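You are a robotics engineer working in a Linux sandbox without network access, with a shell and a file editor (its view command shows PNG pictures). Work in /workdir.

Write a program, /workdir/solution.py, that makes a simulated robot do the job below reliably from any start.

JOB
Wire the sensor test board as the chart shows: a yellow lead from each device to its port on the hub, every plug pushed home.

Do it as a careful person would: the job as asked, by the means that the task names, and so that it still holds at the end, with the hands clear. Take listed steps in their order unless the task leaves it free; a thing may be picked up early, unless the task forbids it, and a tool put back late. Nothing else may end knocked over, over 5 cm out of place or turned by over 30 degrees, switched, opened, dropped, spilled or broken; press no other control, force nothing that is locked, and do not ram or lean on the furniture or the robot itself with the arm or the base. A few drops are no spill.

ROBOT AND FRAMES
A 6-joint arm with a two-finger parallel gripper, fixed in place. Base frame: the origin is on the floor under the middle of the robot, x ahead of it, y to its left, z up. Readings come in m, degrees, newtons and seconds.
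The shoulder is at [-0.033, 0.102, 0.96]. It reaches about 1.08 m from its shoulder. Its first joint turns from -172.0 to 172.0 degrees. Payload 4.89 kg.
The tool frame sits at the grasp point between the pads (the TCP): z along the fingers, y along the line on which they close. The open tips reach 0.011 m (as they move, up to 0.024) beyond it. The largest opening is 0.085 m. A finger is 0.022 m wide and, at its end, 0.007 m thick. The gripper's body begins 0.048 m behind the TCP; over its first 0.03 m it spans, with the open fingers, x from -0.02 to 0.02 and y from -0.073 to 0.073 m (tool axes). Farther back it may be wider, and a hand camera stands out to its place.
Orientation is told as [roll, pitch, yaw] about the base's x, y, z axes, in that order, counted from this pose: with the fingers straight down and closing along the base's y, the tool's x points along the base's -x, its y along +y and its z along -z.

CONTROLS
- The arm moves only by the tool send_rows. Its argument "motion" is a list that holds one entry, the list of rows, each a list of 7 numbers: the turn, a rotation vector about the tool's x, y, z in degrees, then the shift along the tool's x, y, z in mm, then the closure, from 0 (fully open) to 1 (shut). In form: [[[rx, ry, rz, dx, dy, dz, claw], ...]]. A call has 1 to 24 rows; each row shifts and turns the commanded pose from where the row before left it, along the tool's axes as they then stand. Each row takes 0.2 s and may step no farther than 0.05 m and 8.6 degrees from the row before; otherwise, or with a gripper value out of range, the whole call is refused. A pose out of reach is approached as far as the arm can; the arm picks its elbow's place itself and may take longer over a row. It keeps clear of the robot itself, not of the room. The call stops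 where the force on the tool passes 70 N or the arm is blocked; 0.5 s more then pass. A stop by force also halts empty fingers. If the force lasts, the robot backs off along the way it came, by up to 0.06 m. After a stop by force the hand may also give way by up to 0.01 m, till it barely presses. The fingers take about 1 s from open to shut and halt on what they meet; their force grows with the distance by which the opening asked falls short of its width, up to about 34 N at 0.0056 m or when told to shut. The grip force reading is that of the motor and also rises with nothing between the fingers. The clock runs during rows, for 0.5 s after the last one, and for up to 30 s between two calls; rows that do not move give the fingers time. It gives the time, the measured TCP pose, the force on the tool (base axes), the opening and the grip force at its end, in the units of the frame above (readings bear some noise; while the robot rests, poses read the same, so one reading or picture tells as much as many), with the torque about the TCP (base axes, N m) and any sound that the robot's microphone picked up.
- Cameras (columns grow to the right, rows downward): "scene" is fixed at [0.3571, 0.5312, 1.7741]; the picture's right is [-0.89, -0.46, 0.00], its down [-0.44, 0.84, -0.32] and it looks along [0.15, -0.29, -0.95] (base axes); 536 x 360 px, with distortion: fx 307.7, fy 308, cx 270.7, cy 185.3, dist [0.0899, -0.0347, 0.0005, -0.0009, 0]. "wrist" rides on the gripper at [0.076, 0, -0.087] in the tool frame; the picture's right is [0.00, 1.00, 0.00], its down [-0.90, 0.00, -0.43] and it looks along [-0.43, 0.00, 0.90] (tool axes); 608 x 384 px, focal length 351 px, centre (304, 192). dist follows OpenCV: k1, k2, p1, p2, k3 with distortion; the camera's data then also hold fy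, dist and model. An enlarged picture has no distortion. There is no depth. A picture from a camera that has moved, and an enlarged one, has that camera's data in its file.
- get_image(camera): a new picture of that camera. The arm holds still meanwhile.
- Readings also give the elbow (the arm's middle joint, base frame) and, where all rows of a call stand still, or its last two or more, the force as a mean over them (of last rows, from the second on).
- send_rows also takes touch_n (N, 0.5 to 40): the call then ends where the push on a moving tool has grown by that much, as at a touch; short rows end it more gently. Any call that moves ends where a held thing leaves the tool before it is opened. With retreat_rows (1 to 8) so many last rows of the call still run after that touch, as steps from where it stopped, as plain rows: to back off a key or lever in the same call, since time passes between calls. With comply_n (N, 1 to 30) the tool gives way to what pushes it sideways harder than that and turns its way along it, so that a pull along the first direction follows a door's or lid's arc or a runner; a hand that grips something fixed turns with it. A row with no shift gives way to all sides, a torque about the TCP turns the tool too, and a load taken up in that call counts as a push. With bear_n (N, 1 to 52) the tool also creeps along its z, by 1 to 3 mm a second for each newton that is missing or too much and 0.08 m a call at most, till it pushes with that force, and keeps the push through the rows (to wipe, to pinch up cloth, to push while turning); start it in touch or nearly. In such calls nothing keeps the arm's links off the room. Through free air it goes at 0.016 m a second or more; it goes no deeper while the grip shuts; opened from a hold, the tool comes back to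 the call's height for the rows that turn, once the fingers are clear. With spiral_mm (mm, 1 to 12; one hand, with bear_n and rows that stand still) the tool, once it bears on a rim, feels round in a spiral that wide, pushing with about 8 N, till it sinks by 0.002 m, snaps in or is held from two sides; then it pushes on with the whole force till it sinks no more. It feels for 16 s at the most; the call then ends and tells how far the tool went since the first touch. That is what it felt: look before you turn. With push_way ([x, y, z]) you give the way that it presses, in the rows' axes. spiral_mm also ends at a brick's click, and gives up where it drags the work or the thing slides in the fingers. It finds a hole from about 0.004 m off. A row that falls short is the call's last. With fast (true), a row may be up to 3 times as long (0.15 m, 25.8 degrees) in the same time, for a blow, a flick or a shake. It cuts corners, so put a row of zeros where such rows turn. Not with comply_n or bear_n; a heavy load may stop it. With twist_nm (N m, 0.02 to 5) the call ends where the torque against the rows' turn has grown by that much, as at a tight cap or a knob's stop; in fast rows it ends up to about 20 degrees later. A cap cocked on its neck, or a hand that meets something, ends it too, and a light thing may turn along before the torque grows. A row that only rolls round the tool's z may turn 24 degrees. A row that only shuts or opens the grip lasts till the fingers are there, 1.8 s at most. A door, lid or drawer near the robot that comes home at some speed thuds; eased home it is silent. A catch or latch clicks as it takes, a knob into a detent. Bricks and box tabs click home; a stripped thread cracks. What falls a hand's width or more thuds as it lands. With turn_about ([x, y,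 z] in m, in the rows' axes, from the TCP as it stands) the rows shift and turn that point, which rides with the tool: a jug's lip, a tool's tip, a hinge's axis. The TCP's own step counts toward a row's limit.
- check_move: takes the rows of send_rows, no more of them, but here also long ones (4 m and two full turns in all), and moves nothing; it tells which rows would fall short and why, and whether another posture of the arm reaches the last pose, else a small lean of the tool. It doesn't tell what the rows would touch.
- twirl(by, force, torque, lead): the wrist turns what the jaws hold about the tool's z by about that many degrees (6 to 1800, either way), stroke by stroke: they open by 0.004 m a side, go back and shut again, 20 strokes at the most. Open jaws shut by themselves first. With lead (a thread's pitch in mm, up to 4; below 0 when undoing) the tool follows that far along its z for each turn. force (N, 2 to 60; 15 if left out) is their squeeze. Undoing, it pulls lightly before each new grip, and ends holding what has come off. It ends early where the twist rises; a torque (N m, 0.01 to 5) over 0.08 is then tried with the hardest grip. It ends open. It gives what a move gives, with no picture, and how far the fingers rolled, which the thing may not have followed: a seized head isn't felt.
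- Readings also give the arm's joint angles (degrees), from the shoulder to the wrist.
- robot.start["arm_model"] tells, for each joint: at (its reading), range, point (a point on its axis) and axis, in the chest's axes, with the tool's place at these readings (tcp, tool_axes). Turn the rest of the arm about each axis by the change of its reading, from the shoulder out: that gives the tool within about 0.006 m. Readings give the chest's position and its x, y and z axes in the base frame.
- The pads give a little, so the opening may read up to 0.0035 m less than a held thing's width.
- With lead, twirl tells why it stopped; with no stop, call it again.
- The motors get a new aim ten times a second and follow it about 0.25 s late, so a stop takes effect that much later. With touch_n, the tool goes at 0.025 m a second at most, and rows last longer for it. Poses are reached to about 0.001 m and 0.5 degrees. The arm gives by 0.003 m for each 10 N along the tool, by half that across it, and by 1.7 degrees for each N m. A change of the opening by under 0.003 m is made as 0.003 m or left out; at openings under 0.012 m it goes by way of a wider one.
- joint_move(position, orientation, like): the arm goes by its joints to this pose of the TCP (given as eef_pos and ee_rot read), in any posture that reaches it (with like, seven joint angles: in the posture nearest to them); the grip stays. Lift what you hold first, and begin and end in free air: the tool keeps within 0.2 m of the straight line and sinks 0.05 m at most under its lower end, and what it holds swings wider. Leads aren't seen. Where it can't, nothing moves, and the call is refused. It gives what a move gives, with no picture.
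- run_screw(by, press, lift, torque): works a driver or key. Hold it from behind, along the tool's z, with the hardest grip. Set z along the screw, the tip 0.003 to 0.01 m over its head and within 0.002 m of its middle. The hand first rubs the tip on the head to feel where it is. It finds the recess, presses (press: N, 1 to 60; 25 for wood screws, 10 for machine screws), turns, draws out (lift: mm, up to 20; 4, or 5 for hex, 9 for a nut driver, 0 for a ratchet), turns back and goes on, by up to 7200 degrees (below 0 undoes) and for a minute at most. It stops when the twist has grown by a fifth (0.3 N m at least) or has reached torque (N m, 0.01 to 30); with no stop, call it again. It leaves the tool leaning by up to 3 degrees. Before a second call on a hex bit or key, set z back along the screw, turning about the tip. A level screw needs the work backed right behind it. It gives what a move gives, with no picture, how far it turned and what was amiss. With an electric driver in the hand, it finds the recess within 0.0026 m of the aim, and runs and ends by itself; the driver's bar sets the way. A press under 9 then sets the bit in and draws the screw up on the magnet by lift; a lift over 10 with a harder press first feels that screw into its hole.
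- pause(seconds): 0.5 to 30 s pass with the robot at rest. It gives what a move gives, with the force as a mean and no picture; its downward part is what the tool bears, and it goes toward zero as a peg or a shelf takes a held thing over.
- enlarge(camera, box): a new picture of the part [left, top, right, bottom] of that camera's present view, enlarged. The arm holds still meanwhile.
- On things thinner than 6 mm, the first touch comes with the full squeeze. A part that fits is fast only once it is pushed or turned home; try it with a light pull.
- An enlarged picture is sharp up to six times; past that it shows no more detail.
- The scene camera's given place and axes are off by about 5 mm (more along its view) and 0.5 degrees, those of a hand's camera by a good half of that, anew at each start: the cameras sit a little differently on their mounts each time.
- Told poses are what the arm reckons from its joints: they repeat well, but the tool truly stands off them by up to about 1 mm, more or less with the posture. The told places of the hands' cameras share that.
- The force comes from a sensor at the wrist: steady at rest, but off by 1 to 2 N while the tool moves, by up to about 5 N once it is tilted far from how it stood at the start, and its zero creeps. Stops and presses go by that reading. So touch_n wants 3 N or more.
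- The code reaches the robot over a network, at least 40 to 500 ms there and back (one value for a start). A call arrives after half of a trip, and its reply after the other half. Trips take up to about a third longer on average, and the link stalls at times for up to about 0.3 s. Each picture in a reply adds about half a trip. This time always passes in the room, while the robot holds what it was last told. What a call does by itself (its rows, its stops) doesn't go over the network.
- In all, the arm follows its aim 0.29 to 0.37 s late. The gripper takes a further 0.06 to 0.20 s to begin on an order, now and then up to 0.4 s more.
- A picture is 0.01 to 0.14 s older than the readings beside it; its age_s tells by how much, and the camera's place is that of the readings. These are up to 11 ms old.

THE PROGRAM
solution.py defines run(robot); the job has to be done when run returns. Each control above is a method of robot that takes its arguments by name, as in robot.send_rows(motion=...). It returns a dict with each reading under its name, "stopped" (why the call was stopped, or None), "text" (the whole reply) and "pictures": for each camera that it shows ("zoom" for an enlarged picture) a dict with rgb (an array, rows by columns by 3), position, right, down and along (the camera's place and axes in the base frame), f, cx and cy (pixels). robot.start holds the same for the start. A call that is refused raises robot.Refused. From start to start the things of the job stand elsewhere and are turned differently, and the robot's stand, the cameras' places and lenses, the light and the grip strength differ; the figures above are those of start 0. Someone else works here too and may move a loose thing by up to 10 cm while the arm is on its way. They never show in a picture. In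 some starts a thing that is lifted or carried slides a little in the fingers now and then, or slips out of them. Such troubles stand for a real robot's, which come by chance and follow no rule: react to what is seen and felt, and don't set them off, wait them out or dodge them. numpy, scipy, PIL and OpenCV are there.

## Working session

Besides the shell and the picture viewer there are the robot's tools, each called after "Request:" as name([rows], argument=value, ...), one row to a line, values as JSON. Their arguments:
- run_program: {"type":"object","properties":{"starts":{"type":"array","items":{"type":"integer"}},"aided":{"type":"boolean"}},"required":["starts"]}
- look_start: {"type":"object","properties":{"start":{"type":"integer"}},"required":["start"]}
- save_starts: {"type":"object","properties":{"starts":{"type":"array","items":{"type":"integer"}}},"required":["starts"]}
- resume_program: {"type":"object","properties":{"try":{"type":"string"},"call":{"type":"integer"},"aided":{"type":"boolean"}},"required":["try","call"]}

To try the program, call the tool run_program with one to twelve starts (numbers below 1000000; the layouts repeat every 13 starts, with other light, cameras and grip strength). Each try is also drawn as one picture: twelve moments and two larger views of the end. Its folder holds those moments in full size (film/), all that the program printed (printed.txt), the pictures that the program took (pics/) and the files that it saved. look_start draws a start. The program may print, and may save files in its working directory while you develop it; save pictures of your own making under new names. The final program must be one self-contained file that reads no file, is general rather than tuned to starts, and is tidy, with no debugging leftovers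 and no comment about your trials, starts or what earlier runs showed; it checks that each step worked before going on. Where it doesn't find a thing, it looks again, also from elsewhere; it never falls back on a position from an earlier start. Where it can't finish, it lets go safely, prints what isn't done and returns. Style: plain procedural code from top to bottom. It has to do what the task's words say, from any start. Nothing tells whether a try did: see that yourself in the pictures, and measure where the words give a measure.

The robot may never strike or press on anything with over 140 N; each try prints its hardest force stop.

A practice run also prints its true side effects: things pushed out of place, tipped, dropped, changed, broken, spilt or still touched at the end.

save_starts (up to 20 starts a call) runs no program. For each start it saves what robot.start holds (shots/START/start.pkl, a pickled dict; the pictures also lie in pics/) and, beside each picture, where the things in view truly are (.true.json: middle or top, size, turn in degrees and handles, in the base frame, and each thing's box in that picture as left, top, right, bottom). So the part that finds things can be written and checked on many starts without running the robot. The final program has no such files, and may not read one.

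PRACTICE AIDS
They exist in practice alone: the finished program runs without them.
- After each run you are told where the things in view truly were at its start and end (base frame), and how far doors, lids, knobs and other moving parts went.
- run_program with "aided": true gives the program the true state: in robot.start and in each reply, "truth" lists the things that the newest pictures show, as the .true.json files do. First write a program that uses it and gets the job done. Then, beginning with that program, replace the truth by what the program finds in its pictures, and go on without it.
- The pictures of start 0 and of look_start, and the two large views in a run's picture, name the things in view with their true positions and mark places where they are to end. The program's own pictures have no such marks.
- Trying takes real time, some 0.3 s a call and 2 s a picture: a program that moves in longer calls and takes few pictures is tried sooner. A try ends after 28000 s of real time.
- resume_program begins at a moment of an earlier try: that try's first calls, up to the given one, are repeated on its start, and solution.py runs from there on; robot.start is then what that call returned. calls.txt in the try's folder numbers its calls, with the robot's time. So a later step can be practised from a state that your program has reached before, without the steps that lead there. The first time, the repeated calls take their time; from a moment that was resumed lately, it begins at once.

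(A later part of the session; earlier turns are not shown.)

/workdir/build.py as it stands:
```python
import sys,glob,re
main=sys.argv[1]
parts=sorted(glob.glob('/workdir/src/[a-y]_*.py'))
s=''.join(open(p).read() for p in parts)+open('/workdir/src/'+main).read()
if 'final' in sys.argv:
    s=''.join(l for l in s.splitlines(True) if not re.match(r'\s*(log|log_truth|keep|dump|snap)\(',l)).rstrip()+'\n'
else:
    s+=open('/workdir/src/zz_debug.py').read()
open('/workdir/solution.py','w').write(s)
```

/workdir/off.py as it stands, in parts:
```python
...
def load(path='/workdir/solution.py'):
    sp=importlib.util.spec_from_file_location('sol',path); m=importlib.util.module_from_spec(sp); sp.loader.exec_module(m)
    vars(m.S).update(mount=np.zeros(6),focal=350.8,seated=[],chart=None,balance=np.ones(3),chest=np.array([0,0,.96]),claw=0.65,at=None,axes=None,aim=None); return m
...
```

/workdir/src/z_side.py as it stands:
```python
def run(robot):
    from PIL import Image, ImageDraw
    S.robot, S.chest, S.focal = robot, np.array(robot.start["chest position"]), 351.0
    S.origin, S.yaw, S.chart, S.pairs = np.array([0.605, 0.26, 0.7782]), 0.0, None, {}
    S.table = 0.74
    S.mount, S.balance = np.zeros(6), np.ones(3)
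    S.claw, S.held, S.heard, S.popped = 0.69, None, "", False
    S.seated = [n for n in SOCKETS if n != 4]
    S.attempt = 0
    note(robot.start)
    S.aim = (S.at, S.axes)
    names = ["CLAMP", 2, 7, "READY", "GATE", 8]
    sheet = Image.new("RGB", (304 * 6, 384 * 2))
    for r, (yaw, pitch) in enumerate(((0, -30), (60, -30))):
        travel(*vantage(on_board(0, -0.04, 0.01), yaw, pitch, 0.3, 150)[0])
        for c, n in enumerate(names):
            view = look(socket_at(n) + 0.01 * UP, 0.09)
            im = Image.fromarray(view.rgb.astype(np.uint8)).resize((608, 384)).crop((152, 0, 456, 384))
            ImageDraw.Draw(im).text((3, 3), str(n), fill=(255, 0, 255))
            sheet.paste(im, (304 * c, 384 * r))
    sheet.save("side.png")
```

View /workdir/v/end_26009.png

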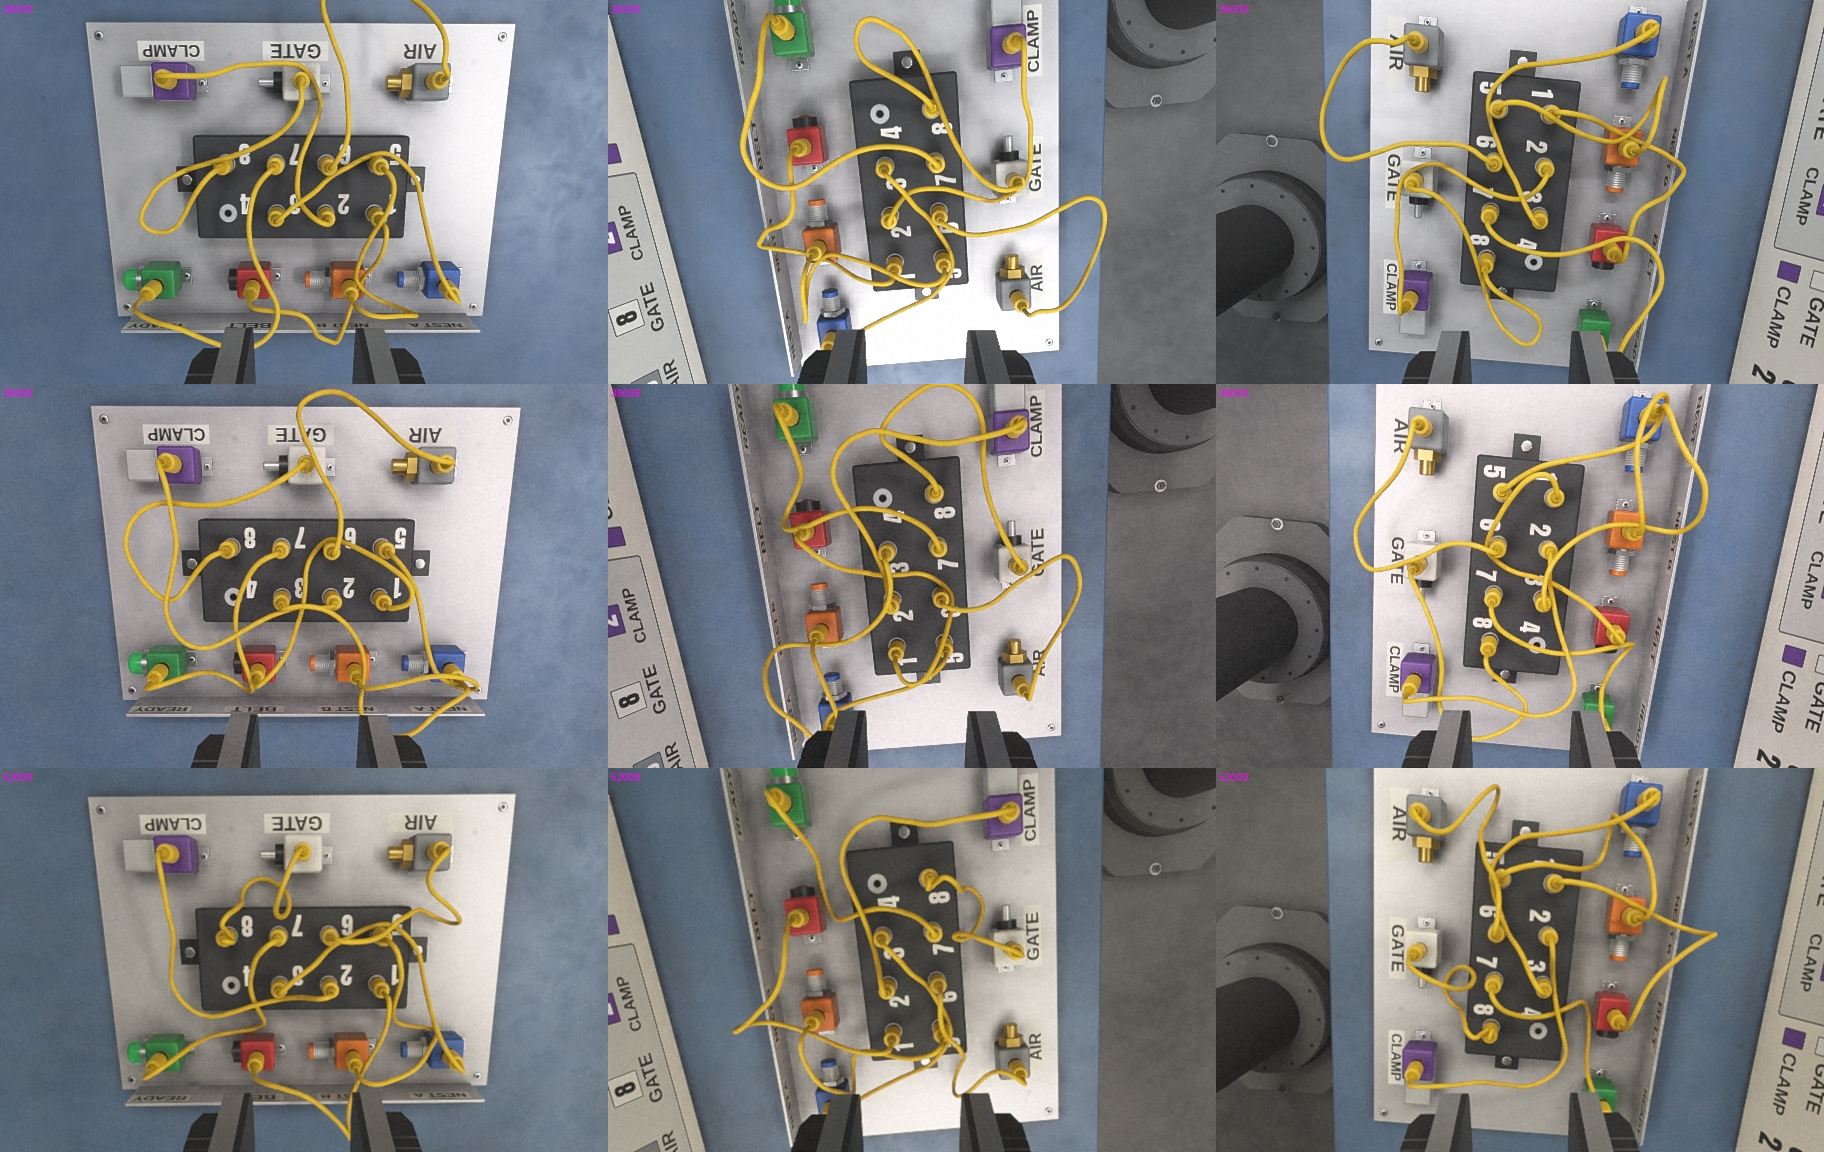

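View /workdir/v/end_26006.png

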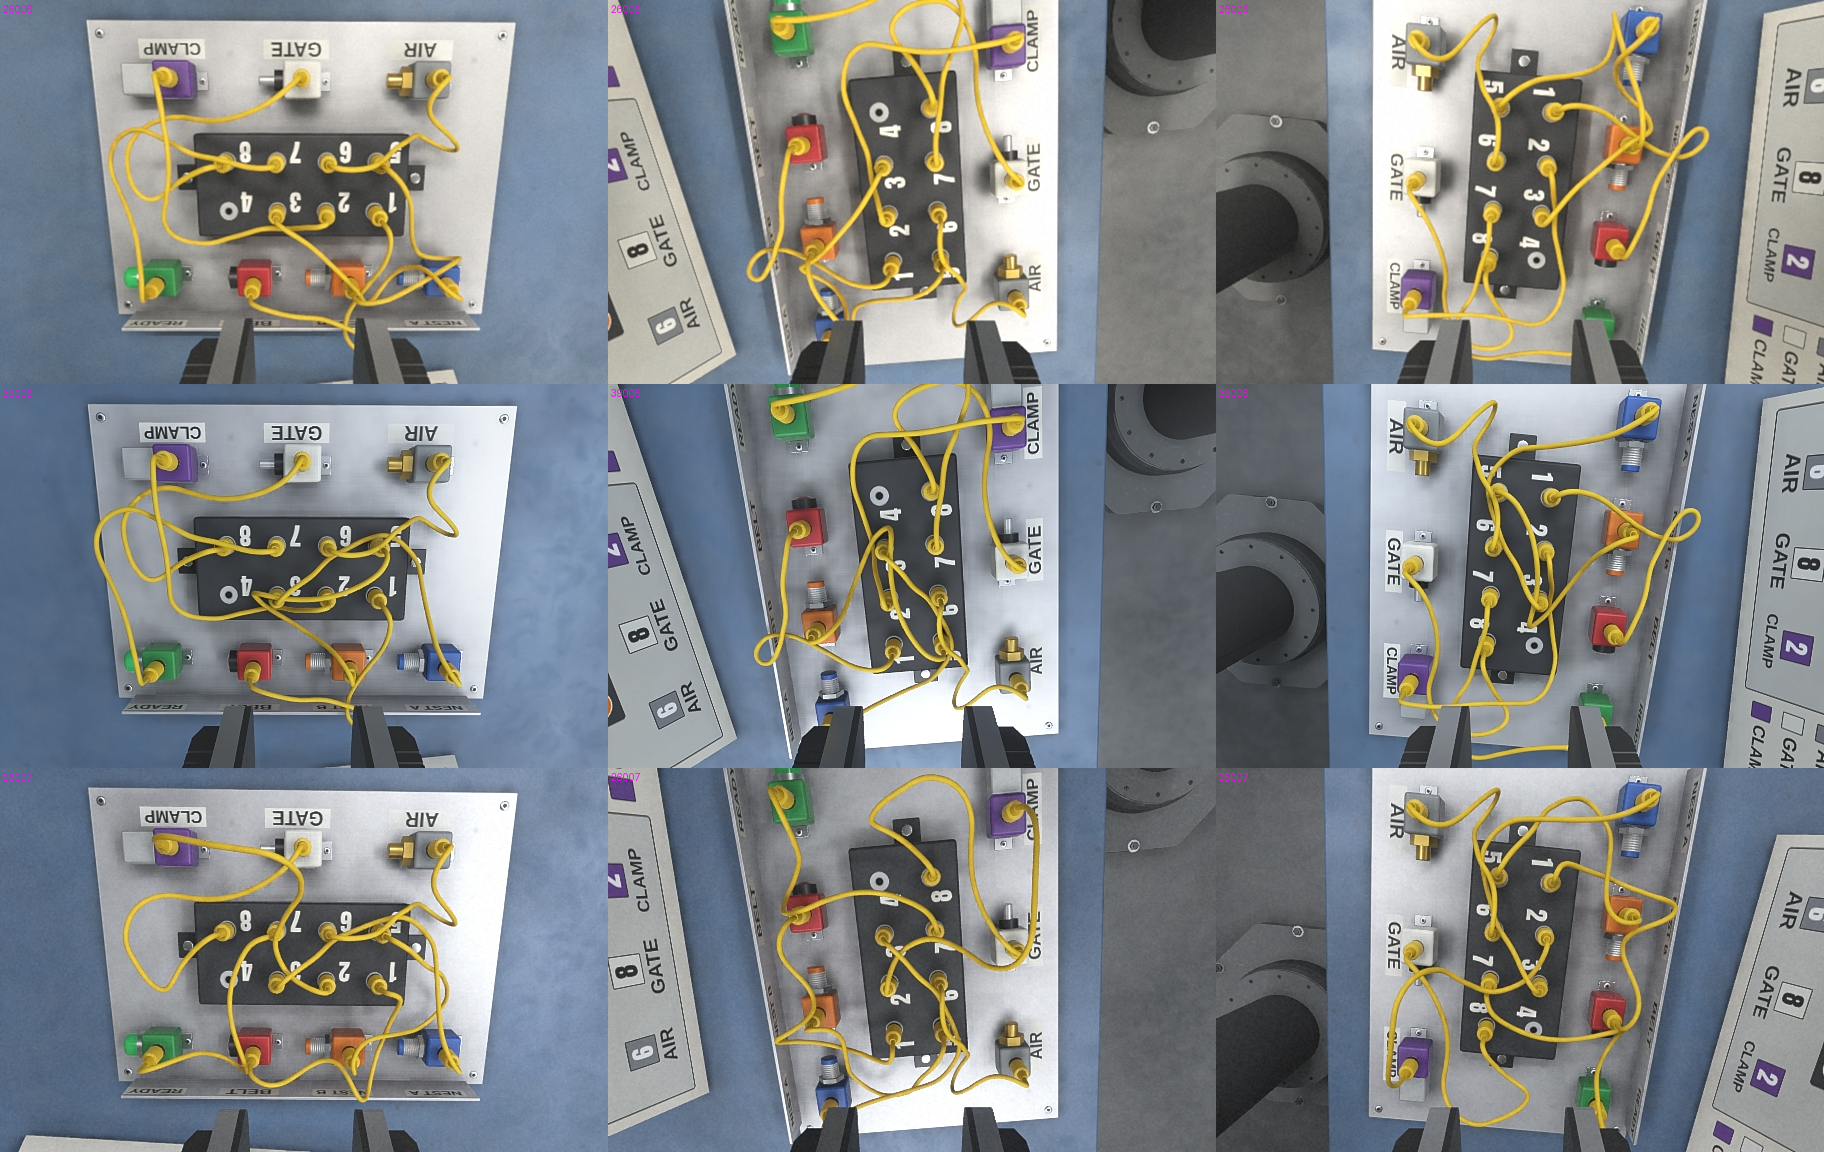

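View /workdir/v/end_26005.png

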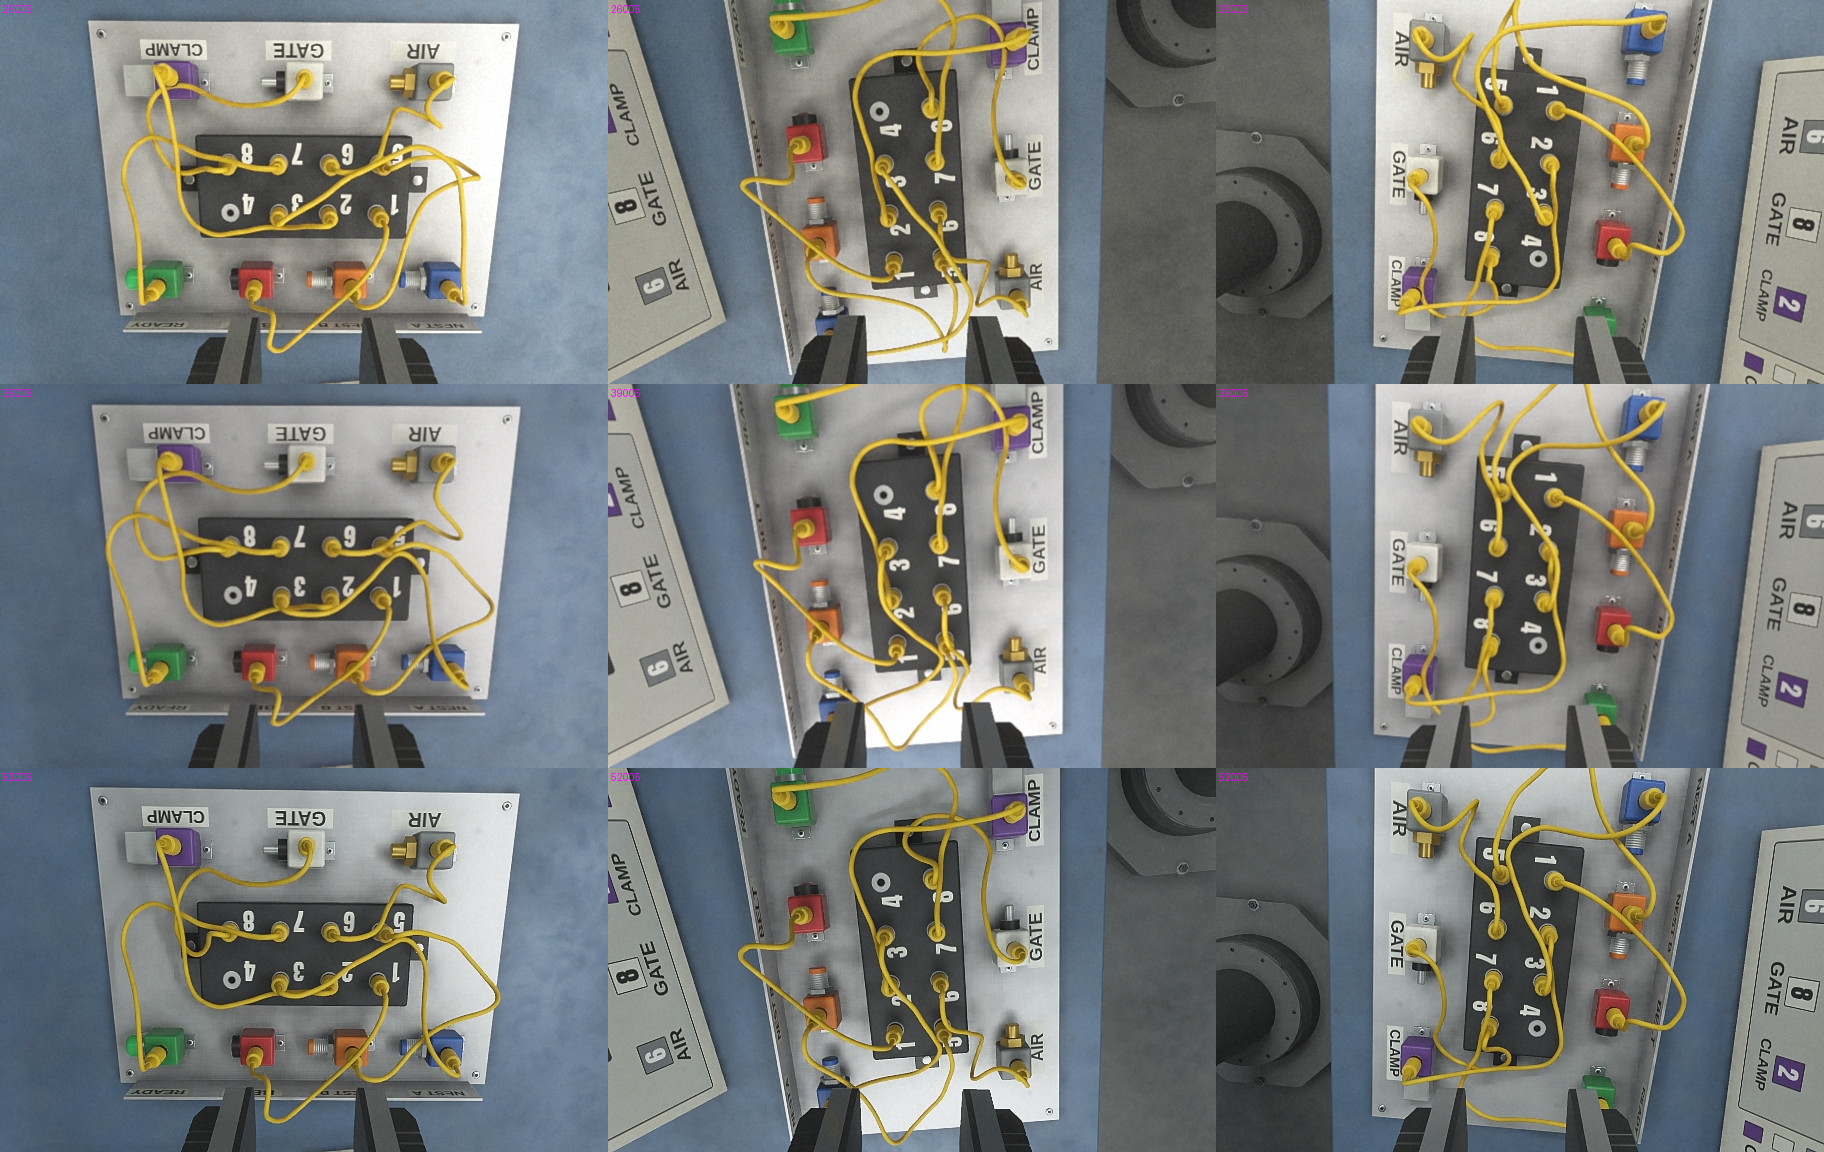

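View /workdir/v/end_39007.png

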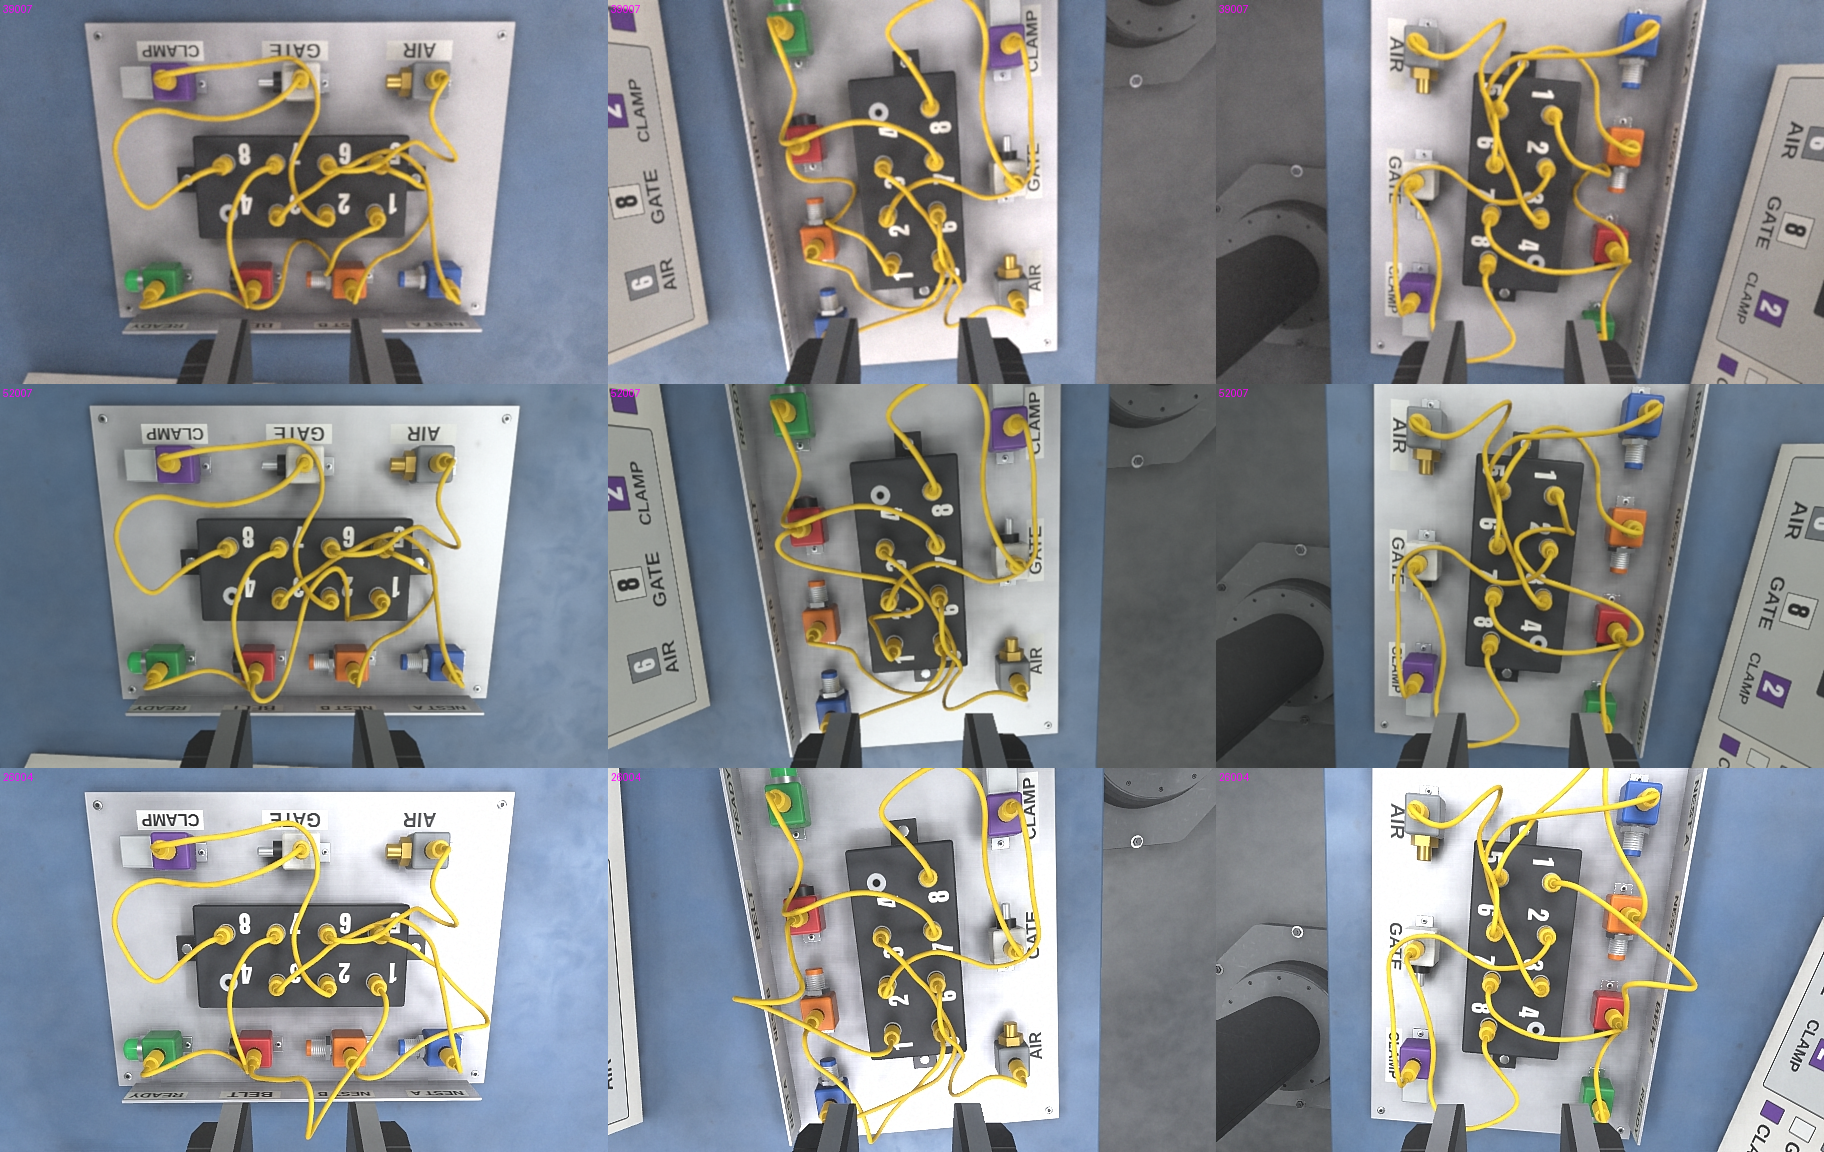

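```bash
cd /workdir; sed -i 's/np.array(\[0.605, 0.26, 0.7782\])/np.array([0.555, 0.26, 0.7782])/; s/names = \[.*/names = [6, 5, 7]/; s/(304 \* 6, 384 \* 2)/(304 * 6, 384 * 2)/; s/((0, -30), (60, -30))/((0, -30), (60, -30), (-60, -30), (120, -25))/; s/(304 \* c, 384 \* r)/(304 * (c + 3 * (r % 2)), 384 * (r \/\/ 2))/; s/on_board(0, -0.04, 0.01)/socket_at(6)/' src/z_side.py; python3 build.py z_side.py; tail -22 src/z_side.py; grep -n -i -v -E "s (send_rows|enlarge|pause)$" runs/062_start26006/calls.txt | head
```

```text
def run(robot):
    from PIL import Image, ImageDraw
    S.robot, S.chest, S.focal = robot, np.array(robot.start["chest position"]), 351.0
    S.origin, S.yaw, S.chart, S.pairs = np.array([0.555, 0.26, 0.7782]), 0.0, None, {}
    S.table = 0.74
    S.mount, S.balance = np.zeros(6), np.ones(3)
    S.claw, S.held, S.heard, S.popped = 0.69, None, "", False
    S.seated = [n for n in SOCKETS if n != 4]
    S.attempt = 0
    note(robot.start)
    S.aim = (S.at, S.axes)
    names = [6, 5, 7]
    sheet = Image.new("RGB", (304 * 6, 384 * 2))
    for r, (yaw, pitch) in enumerate(((0, -30), (60, -30), (-60, -30), (120, -25))):
        travel(*vantage(socket_at(6), yaw, pitch, 0.3, 150)[0])
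        for c, n in enumerate(names):
            view = look(socket_at(n) + 0.01 * UP, 0.09)
            im = Image.fromarray(view.rgb.astype(np.uint8)).resize((608, 384)).crop((152, 0, 456, 384))
            ImageDraw.Draw(im).text((3, 3), str(n), fill=(255, 0, 255))
            sheet.paste(im, (304 * (c + 3 * (r % 2)), 384 * (r // 2)))
    sheet.save("side.png")
```

Request:
resume_program(try="062_start39009", call=573, aided=false)

```text
start 39009: the program ran to its end; ended at 1308 s after 17 calls; force stops 0; side effects: none; picture: runs/063_start39009/film.png
truly, at the start (base frame, m): yellow lead middle [0.456, 0.632, 0.743]; yellow plug middle [0.475, 0.532, 0.747], turned 29.0 degrees; yellow plug middle [0.512, 0.547, 0.747], turned -167.0 degrees; yellow lead middle [0.619, 0.64, 0.744]; yellow plug middle [0.565, 0.553, 0.747], turned 23.0 degrees; yellow plug middle [0.603, 0.54, 0.747], turned -113.0 degrees; yellow lead middle [0.656, 0.612, 0.744]; yellow plug middle [0.646, 0.51, 0.747], turned -175.0 degrees; yellow plug middle [0.686, 0.515, 0.747], turned -175.0 degrees; yellow lead middle [0.734, 0.661, 0.743]; yellow plug middle [0.738, 0.559, 0.747], turned 20.0 degrees; yellow plug middle [0.777, 0.568, 0.747], turned -175.0 degrees; yellow lead middle [0.481, -0.106, 0.743]; yellow plug middle [0.434, -0.016, 0.747], turned 25.0 degrees; yellow plug middle [0.472, -0.004, 0.747], turned 72.0 degrees; yellow lead middle [0.538, -0.083, 0.743]
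truly, at the end (base frame, m): yellow lead middle [0.573, 0.278, 0.818]; yellow plug middle [0.645, 0.215, 0.792], turned -113.0 degrees; yellow plug middle [0.577, 0.326, 0.792], turned -80.0 degrees; yellow lead middle [0.634, 0.317, 0.83]; yellow plug middle [0.645, 0.395, 0.792], turned 126.0 degrees; yellow plug middle [0.577, 0.238, 0.792], turned -45.0 degrees; yellow lead middle [0.612, 0.355, 0.833]; yellow plug middle [0.645, 0.305, 0.792], turned -52.0 degrees; yellow plug middle [0.533, 0.326, 0.792], turned -106.0 degrees; yellow lead middle [0.461, 0.297, 0.818]; yellow plug middle [0.534, 0.281, 0.794], turned -38.0 degrees; yellow plug middle [0.465, 0.37, 0.792], turned 158.0 degrees; yellow lead middle [0.556, 0.19, 0.828]; yellow plug middle [0.465, 0.149, 0.793], turned 92.0 degrees; yellow plug middle [0.577, 0.283, 0.792], turned -107.0 degrees; yellow lead middle [0.613, 0.189, 0.82]
```

```bash
cd /workdir; cp final_056.py solution.py; ls runs/063*
```

```text
calls.txt
film
film.png
pics
printed.txt
side.png
solution.py
```

View /workdir/runs/063_start39009/side.png

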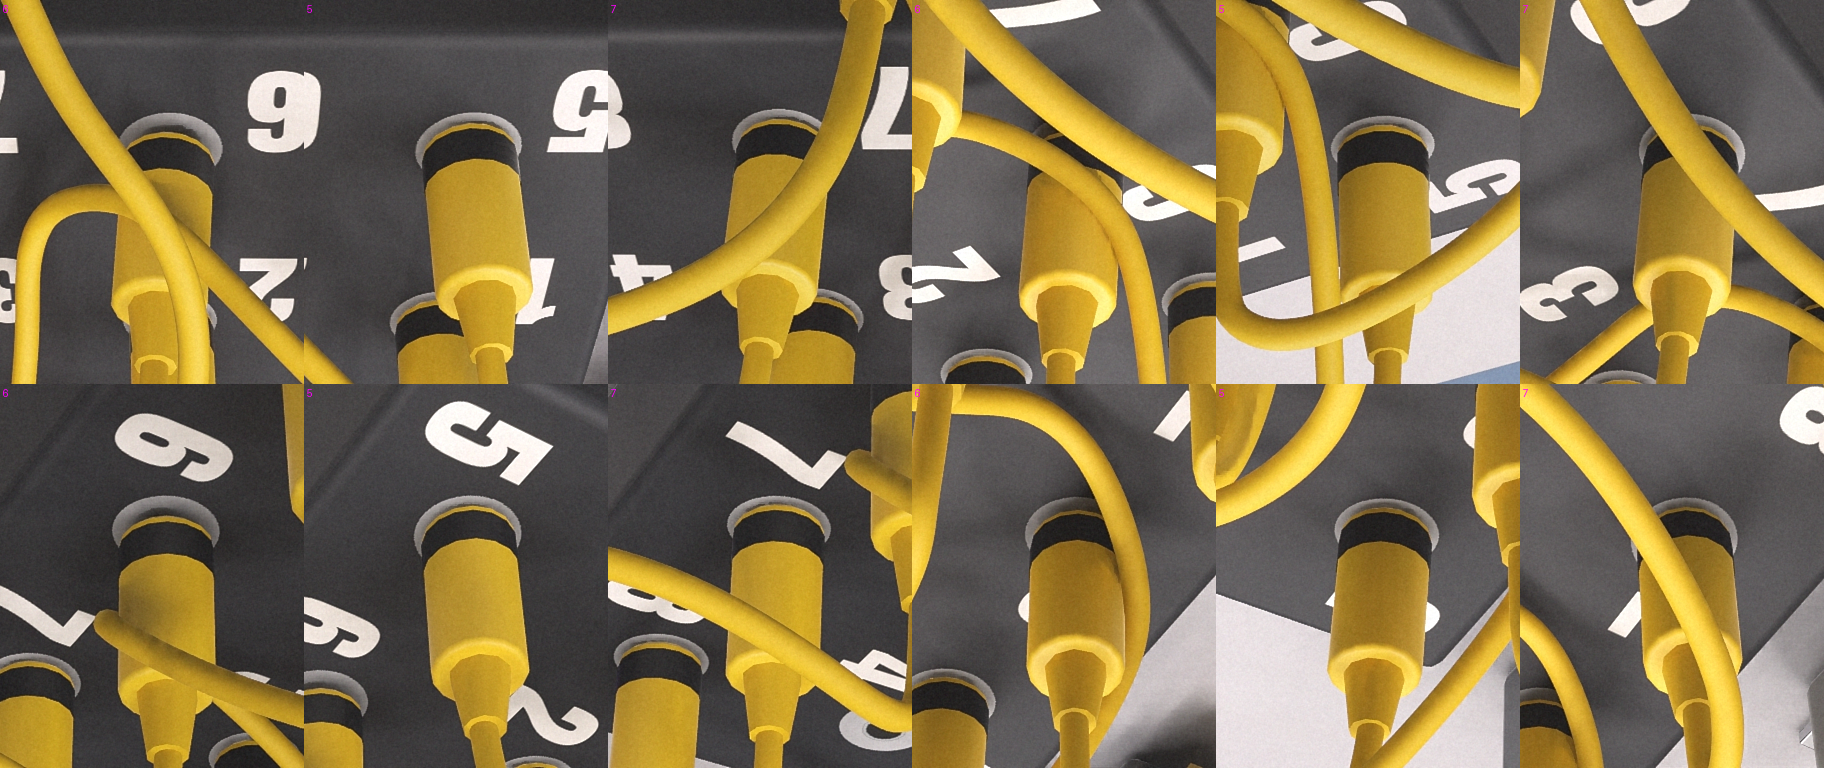

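```bash
cd /workdir; tail -300 runs/062_start26006/calls.txt | awk '{printf "%s:%s:%s ", $1,$2,substr($4,1,1)} END{print ""}'; python3 - <<'E'
import json,glob
fs=sorted(glob.glob('runs/062_start26006/pics/*_zoom.json'),key=lambda f:int(f.split('/')[-1].split('_')[0]))
print(json.load(open(fs[-1])))
for f in fs[-75:]:
    d=json.load(open(f)); print(f.split('/')[-1],[round(v,3) for v in d['position']],[round(v,2) for v in d['along']],round(d['f']))
E
```

```text
382:736.7:s 383:737.7:s 384:741.8:s 385:745.8:s 386:749.7:s 387:751.9:s 388:752.8:s 389:754.2:s 390:759.5:s 391:764.6:s 392:769.2:s 393:769.3:e 394:769.5:e 395:775.3:s 396:775.4:e 397:777.6:s 398:777.8:e 399:783.7:s 400:783.9:e 401:785.9:s 402:786.0:e 403:789.6:s 404:789.8:e 405:791.5:s 406:791.6:e 407:793.1:s 408:794.5:s 409:795.8:s 410:799.2:s 411:799.3:e 412:801.2:s 413:801.4:e 414:802.8:s 415:805.0:s 416:807.5:s 417:808.4:s 418:809.8:s 419:814.1:s 420:818.3:s 421:822.2:s 422:822.4:e 423:822.6:e 424:826.8:s 425:827.0:e 426:829.0:s 427:829.1:e 428:832.9:s 429:833.0:e 430:834.7:s 431:834.8:e 432:836.3:s 433:837.7:s 434:839.0:s 435:843.6:s 436:845.5:s 437:846.5:s 438:847.8:s 439:853.2:s 440:858.3:s 441:860.2:s 442:860.4:e 443:862.5:s 444:862.6:e 445:866.6:s 446:866.7:e 447:868.4:s 448:868.6:e 449:870.1:s 450:871.4:s 451:872.8:s 452:877.9:s 453:883.0:s 454:888.2:s 455:893.3:s 456:898.3:s 457:902.0:s 458:905.6:s 459:907.7:p 460:911.6:s 461:913.2:s 462:913.3:e 463:915.2:s 464:915.4:e 465:916.8:s 466:919.3:s 467:922.0:s 468:922.9:s 469:924.1:s 470:926.4:s 471:927.7:s 472:929.8:s 473:933.4:s 474:933.5:e 475:935.4:s 476:935.6:e 477:937.2:s 478:938.9:s 479:940.2:s 480:942.2:s 481:943.7:s 482:945.8:s 483:947.1:s 484:949.1:s 485:950.4:s 486:952.5:s 487:954.0:s 488:956.1:s 489:957.7:s 490:959.7:s 491:961.4:s 492:965.3:s 493:965.5:e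 494:967.4:s 495:967.6:e 496:968.9:s 497:971.2:s 498:975.8:s 499:977.0:s 500:979.4:s 501:981.9:s 502:982.9:s 503:984.2:s 504:988.3:s 505:992.5:s 506:995.6:s 507:995.8:e 508:996.0:e 509:1000.6:s 510:1003.9:s 511:1004.0:e 512:1006.3:s 513:1006.4:e 514:1009.5:s 515:1009.7:e 516:1011.8:s 517:1012.0:e 518:1015.0:s 519:1015.2:e 520:1016.9:s 521:1017.0:e 522:1018.6:s 523:1019.9:s 524:1021.3:s 525:1025.2:s 526:1025.4:e 527:1027.3:s 528:1027.4:e 529:1028.9:s 530:1031.1:s 531:1032.5:s 532:1034.2:s 533:1035.4:s 534:1037.2:s 535:1038.4:s 536:1040.5:s 537:1041.8:s 538:1043.6:s 539:1045.0:s 540:1046.8:s 541:1048.2:s 542:1050.0:s 543:1051.8:s 544:1054.9:s 545:1055.1:e 546:1057.0:s 547:1057.1:e 548:1058.4:s 549:1060.5:s 550:1065.0:s 551:1066.2:s 552:1068.3:s 553:1069.6:s 554:1071.5:s 555:1072.6:s 556:1074.5:s 557:1075.6:s 558:1077.5:s 559:1078.6:s 560:1080.4:s 561:1081.6:s 562:1083.5:s 563:1084.8:s 564:1086.7:s 565:1088.5:s 566:1092.6:s 567:1092.7:e 568:1094.7:s 569:1094.8:e 570:1096.3:s 571:1098.1:s 572:1099.2:s 573:1101.6:s 574:1104.3:s 575:1105.2:s 576:1106.6:s 577:1111.3:s 578:1112.4:s 579:1113.5:s 580:1114.7:s 581:1119.0:s 582:1123.2:s 583:1123.3:e 584:1123.5:e 585:1127.9:s 586:1128.1:e 587:1130.1:s 588:1130.2:e 589:1134.8:s 590:1134.9:e 591:1136.6:s 592:1136.8:e 593:1138.3:s 594:1139.6:s 595:1141.0:s 596:1145.5:s 597:1147.5:s 598:1148.5:s 599:1149.8:s 600:1154.9:s 601:1160.1:s 602:1162.0:s 603:1162.2:e 604:1164.4:s 605:1164.5:e 606:1168.1:s 607:1168.2:e 608:1170.1:s 609:1170.2:e 610:1171.8:s 611:1173.1:s 612:1174.4:s 613:1179.2:s 614:1183.9:s 615:1188.5:s 616:1193.0:s 617:1197.6:s 618:1201.3:s 619:1204.9:s 620:1207.1:p 621:1211.4:s 622:1213.0:s 623:1213.1:e 624:1215.0:s 625:1215.2:e 626:1216.6:s 627:1219.0:s 628:1221.4:s 629:1222.4:s 630:1223.7:s 631:1226.3:s 632:1227.8:s 633:1229.8:s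 634:1232.3:s 635:1232.5:e 636:1234.3:s 637:1234.5:e 638:1235.9:s 639:1238.4:s 640:1241.0:s 641:1242.0:s 642:1243.7:s 643:1247.9:s 644:1252.0:s 645:1255.2:s 646:1255.3:e 647:1255.6:e 648:1259.8:s 649:1263.2:s 650:1263.3:e 651:1265.6:s 652:1265.7:e 653:1268.0:s 654:1268.1:e 655:1270.2:s 656:1270.3:e 657:1273.6:s 658:1273.7:e 659:1275.4:s 660:1275.5:e 661:1277.0:s 662:1278.3:s 663:1279.7:s 664:1284.0:s 665:1284.1:e 666:1286.0:s 667:1286.1:e 668:1287.6:s 669:1289.8:s 670:1292.3:s 671:1293.2:s 672:1294.5:s 673:1298.9:s 674:1303.2:s 675:1307.8:s 676:1307.9:e 677:1312.0:s 678:1312.1:e 679:1315.8:s 680:1319.3:s 681:1319.4:e 
{'position': [0.5498, 0.2723, 1.234], 'right': [0.9962, 0.087, -0.0014], 'down': [0.0834, -0.95, 0.3007], 'along': [0.0248, -0.2997, -0.9537], 'f': 503.0, 'cx': 302.6, 'cy': 275.3, 'age_s': 0.046}
391_zoom.json [0.606, 0.03, 1.075] [-0.05, 0.12, -0.99] 473
393_zoom.json [0.479, -0.029, 1.075] [-0.06, 0.11, -0.99] 474
395_zoom.json [0.437, 0.009, 1.022] [0.01, 0.13, -0.99] 799
398_zoom.json [0.556, -0.001, 1.021] [0.01, 0.13, -0.99] 793
400_zoom.json [0.528, -0.007, 0.917] [-0.32, -0.17, -0.93] 1095
402_zoom.json [0.523, -0.01, 0.895] [-0.31, -0.17, -0.93] 935
407_zoom.json [0.405, -0.005, 0.938] [0.38, 0.67, -0.63] 797
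409_zoom.json [0.399, -0.014, 0.846] [0.45, 0.78, -0.43] 858
442_zoom.json [0.604, -0.051, 1.16] [0.03, -0.18, -0.98] 561
443_zoom.json [0.604, -0.051, 1.16] [0.03, -0.18, -0.98] 570
445_zoom.json [0.618, -0.025, 1.074] [0.1, 0.09, -0.99] 472
447_zoom.json [0.517, 0.073, 1.075] [0.09, 0.09, -0.99] 474
449_zoom.json [0.537, 0.075, 1.033] [0.11, 0.08, -0.99] 793
451_zoom.json [0.605, -0.023, 1.033] [0.11, 0.08, -0.99] 796
453_zoom.json [0.529, -0.059, 0.906] [0.14, 0.38, -0.91] 1077
455_zoom.json [0.53, -0.058, 0.883] [0.14, 0.38, -0.91] 929
460_zoom.json [0.404, -0.004, 0.937] [0.39, 0.67, -0.63] 797
462_zoom.json [0.406, -0.002, 0.883] [0.37, 0.65, -0.66] 898
472_zoom.json [0.606, 0.475, 1.157] [0.03, 0.18, -0.98] 557
473_zoom.json [0.606, 0.475, 1.157] [0.03, 0.18, -0.98] 566
475_zoom.json [0.572, 0.557, 1.017] [0.1, 0.08, -0.99] 797
477_zoom.json [0.647, 0.465, 1.017] [0.1, 0.08, -0.99] 797
479_zoom.json [0.536, 0.451, 0.887] [0.33, 0.28, -0.9] 1061
481_zoom.json [0.537, 0.451, 0.864] [0.33, 0.28, -0.9] 916
493_zoom.json [0.544, 0.503, 1.017] [-0.0, 0.13, -0.99] 797
495_zoom.json [0.425, 0.502, 1.016] [0.0, 0.13, -0.99] 792
497_zoom.json [0.489, 0.548, 0.905] [-0.04, -0.57, -0.82] 1094
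499_zoom.json [0.488, 0.54, 0.884] [-0.04, -0.57, -0.82] 942
514_zoom.json [0.756, 0.281, 0.928] [-0.72, 0.41, -0.57] 802
516_zoom.json [0.753, 0.282, 0.87] [-0.71, 0.42, -0.57] 896
526_zoom.json [0.625, 0.131, 0.982] [-0.28, 0.32, -0.91] 783
528_zoom.json [0.623, 0.133, 0.925] [-0.25, 0.3, -0.92] 922
546_zoom.json [0.53, 0.135, 0.986] [0.25, 0.29, -0.92] 783
548_zoom.json [0.529, 0.131, 0.922] [0.26, 0.32, -0.91] 910
561_zoom.json [0.602, 0.472, 1.159] [0.04, 0.18, -0.98] 560
562_zoom.json [0.602, 0.472, 1.159] [0.04, 0.18, -0.98] 570
565_zoom.json [0.624, 0.431, 1.075] [0.02, -0.13, -0.99] 474
567_zoom.json [0.485, 0.406, 1.074] [0.02, -0.13, -0.99] 473
569_zoom.json [0.503, 0.369, 1.021] [0.06, -0.11, -0.99] 799
571_zoom.json [0.604, 0.429, 1.021] [0.07, -0.11, -0.99] 797
573_zoom.json [0.565, 0.401, 0.918] [-0.21, 0.23, -0.95] 1099
575_zoom.json [0.562, 0.406, 0.896] [-0.21, 0.22, -0.95] 948
580_zoom.json [0.667, 0.468, 0.928] [-0.15, -0.81, -0.57] 802
582_zoom.json [0.666, 0.472, 0.858] [-0.15, -0.85, -0.51] 863
600_zoom.json [0.561, 0.444, 0.918] [0.56, -0.66, -0.5] 797
602_zoom.json [0.561, 0.445, 0.855] [0.56, -0.67, -0.48] 867
622_zoom.json [0.744, 0.427, 0.914] [-0.68, -0.56, -0.48] 796
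624_zoom.json [0.747, 0.431, 0.836] [-0.72, -0.6, -0.35] 846
639_zoom.json [0.604, 0.474, 1.159] [0.03, 0.18, -0.98] 560
640_zoom.json [0.604, 0.474, 1.159] [0.03, 0.18, -0.98] 570
642_zoom.json [0.68, 0.447, 1.017] [-0.1, 0.08, -0.99] 796
644_zoom.json [0.754, 0.539, 1.017] [-0.1, 0.08, -0.99] 797
646_zoom.json [0.709, 0.406, 0.887] [0.11, 0.42, -0.9] 1061
648_zoom.json [0.709, 0.406, 0.863] [0.11, 0.42, -0.9] 919
660_zoom.json [0.676, 0.526, 1.017] [-0.06, 0.11, -0.99] 797
662_zoom.json [0.567, 0.474, 1.017] [-0.05, 0.12, -0.99] 799
664_zoom.json [0.622, 0.521, 0.912] [0.04, -0.42, -0.91] 1104
666_zoom.json [0.623, 0.513, 0.889] [0.04, -0.42, -0.91] 952
680_zoom.json [0.344, 0.274, 0.908] [0.85, 0.32, -0.41] 802
682_zoom.json [0.342, 0.275, 0.852] [0.84, 0.3, -0.45] 863
693_zoom.json [0.486, 0.175, 0.982] [0.26, 0.32, -0.91] 783
695_zoom.json [0.483, 0.174, 0.922] [0.27, 0.32, -0.91] 915
704_zoom.json [0.603, 0.473, 1.16] [0.03, 0.18, -0.98] 561
705_zoom.json [0.604, 0.473, 1.16] [0.03, 0.18, -0.98] 568
708_zoom.json [0.614, 0.476, 1.074] [0.02, -0.13, -0.99] 474
710_zoom.json [0.476, 0.451, 1.074] [0.02, -0.13, -0.99] 473
712_zoom.json [0.481, 0.454, 1.017] [0.0, -0.13, -0.99] 797
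714_zoom.json [0.601, 0.452, 1.016] [0.0, -0.13, -0.99] 793
716_zoom.json [0.553, 0.43, 0.912] [-0.07, 0.42, -0.91] 1111
718_zoom.json [0.552, 0.437, 0.89] [-0.07, 0.41, -0.91] 955
723_zoom.json [0.381, 0.42, 0.908] [0.59, -0.7, -0.41] 802
726_zoom.json [0.38, 0.42, 0.853] [0.58, -0.68, -0.45] 867
735_zoom.json [0.494, 0.206, 1.231] [0.3, 0.01, -0.95] 501
737_zoom.json [0.549, 0.148, 1.234] [0.02, 0.3, -0.95] 504
740_zoom.json [0.55, 0.272, 1.234] [0.02, -0.3, -0.95] 503
```

```bash
cd /workdir && cmp solution.py final_056.py && echo SAME && wc -l solution.py && python3 -m py_compile solution.py && echo OK && grep -nE "open\(|imwrite|\.save\(|truth|pickle|np\.load" solution.py; grep -nE "#" solution.py | head -80
```

```text
SAME
1494 solution.py
OK
733:def in_open(plug):
903:        if in_open(plug):
1303:        found = search(places, lambda p: rested(p) + 0.5 * (not in_open(p)))
1317:    found = found or search(over_board(side) + table, lambda p: 0.5 * (not in_open(p)))
1348:        if rested(plug) or np.linalg.norm(out) > REACH or len(half_wired()) > 1 and not in_open(plug):
1350:        untied = 0.1 if not in_open(plug) else 0 if tethered(plug, port, views) else np.inf if len(moved) > 1 else 0.7
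14:# The board, in its own frame: x to the back, y to the left, origin amid the hub at socket level.
23:# The chart: its size, its lean, the hub drawing on it and the colours that stand for the devices.
32:# A plug, along its axis from the face that meets the socket, and how far its cord lets it go from the other one.
40:# The hand.
56:# ---------------------------------------------------------------- geometry
85:# ---------------------------------------------------------------- moving
130:# ---------------------------------------------------------------- keeping clear
278:# ---------------------------------------------------------------- pictures
365:# ---------------------------------------------------------------- the board and the chart
528:# ---------------------------------------------------------------- finding plugs
677:        # Plugs that touch make one spot between them, so the places round it are tried too.
684:# ---------------------------------------------------------------- looking for plugs
770:# ---------------------------------------------------------------- planning
880:# ---------------------------------------------------------------- gripping and plugging in
924:    # Seen from behind, a slide looks like a shift to the side, and the shift is the likelier one.
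1274:# ---------------------------------------------------------------- the job
1421:            # Among other leads only an upright hand keeps clear, so the grip is changed in the device's socket.
```

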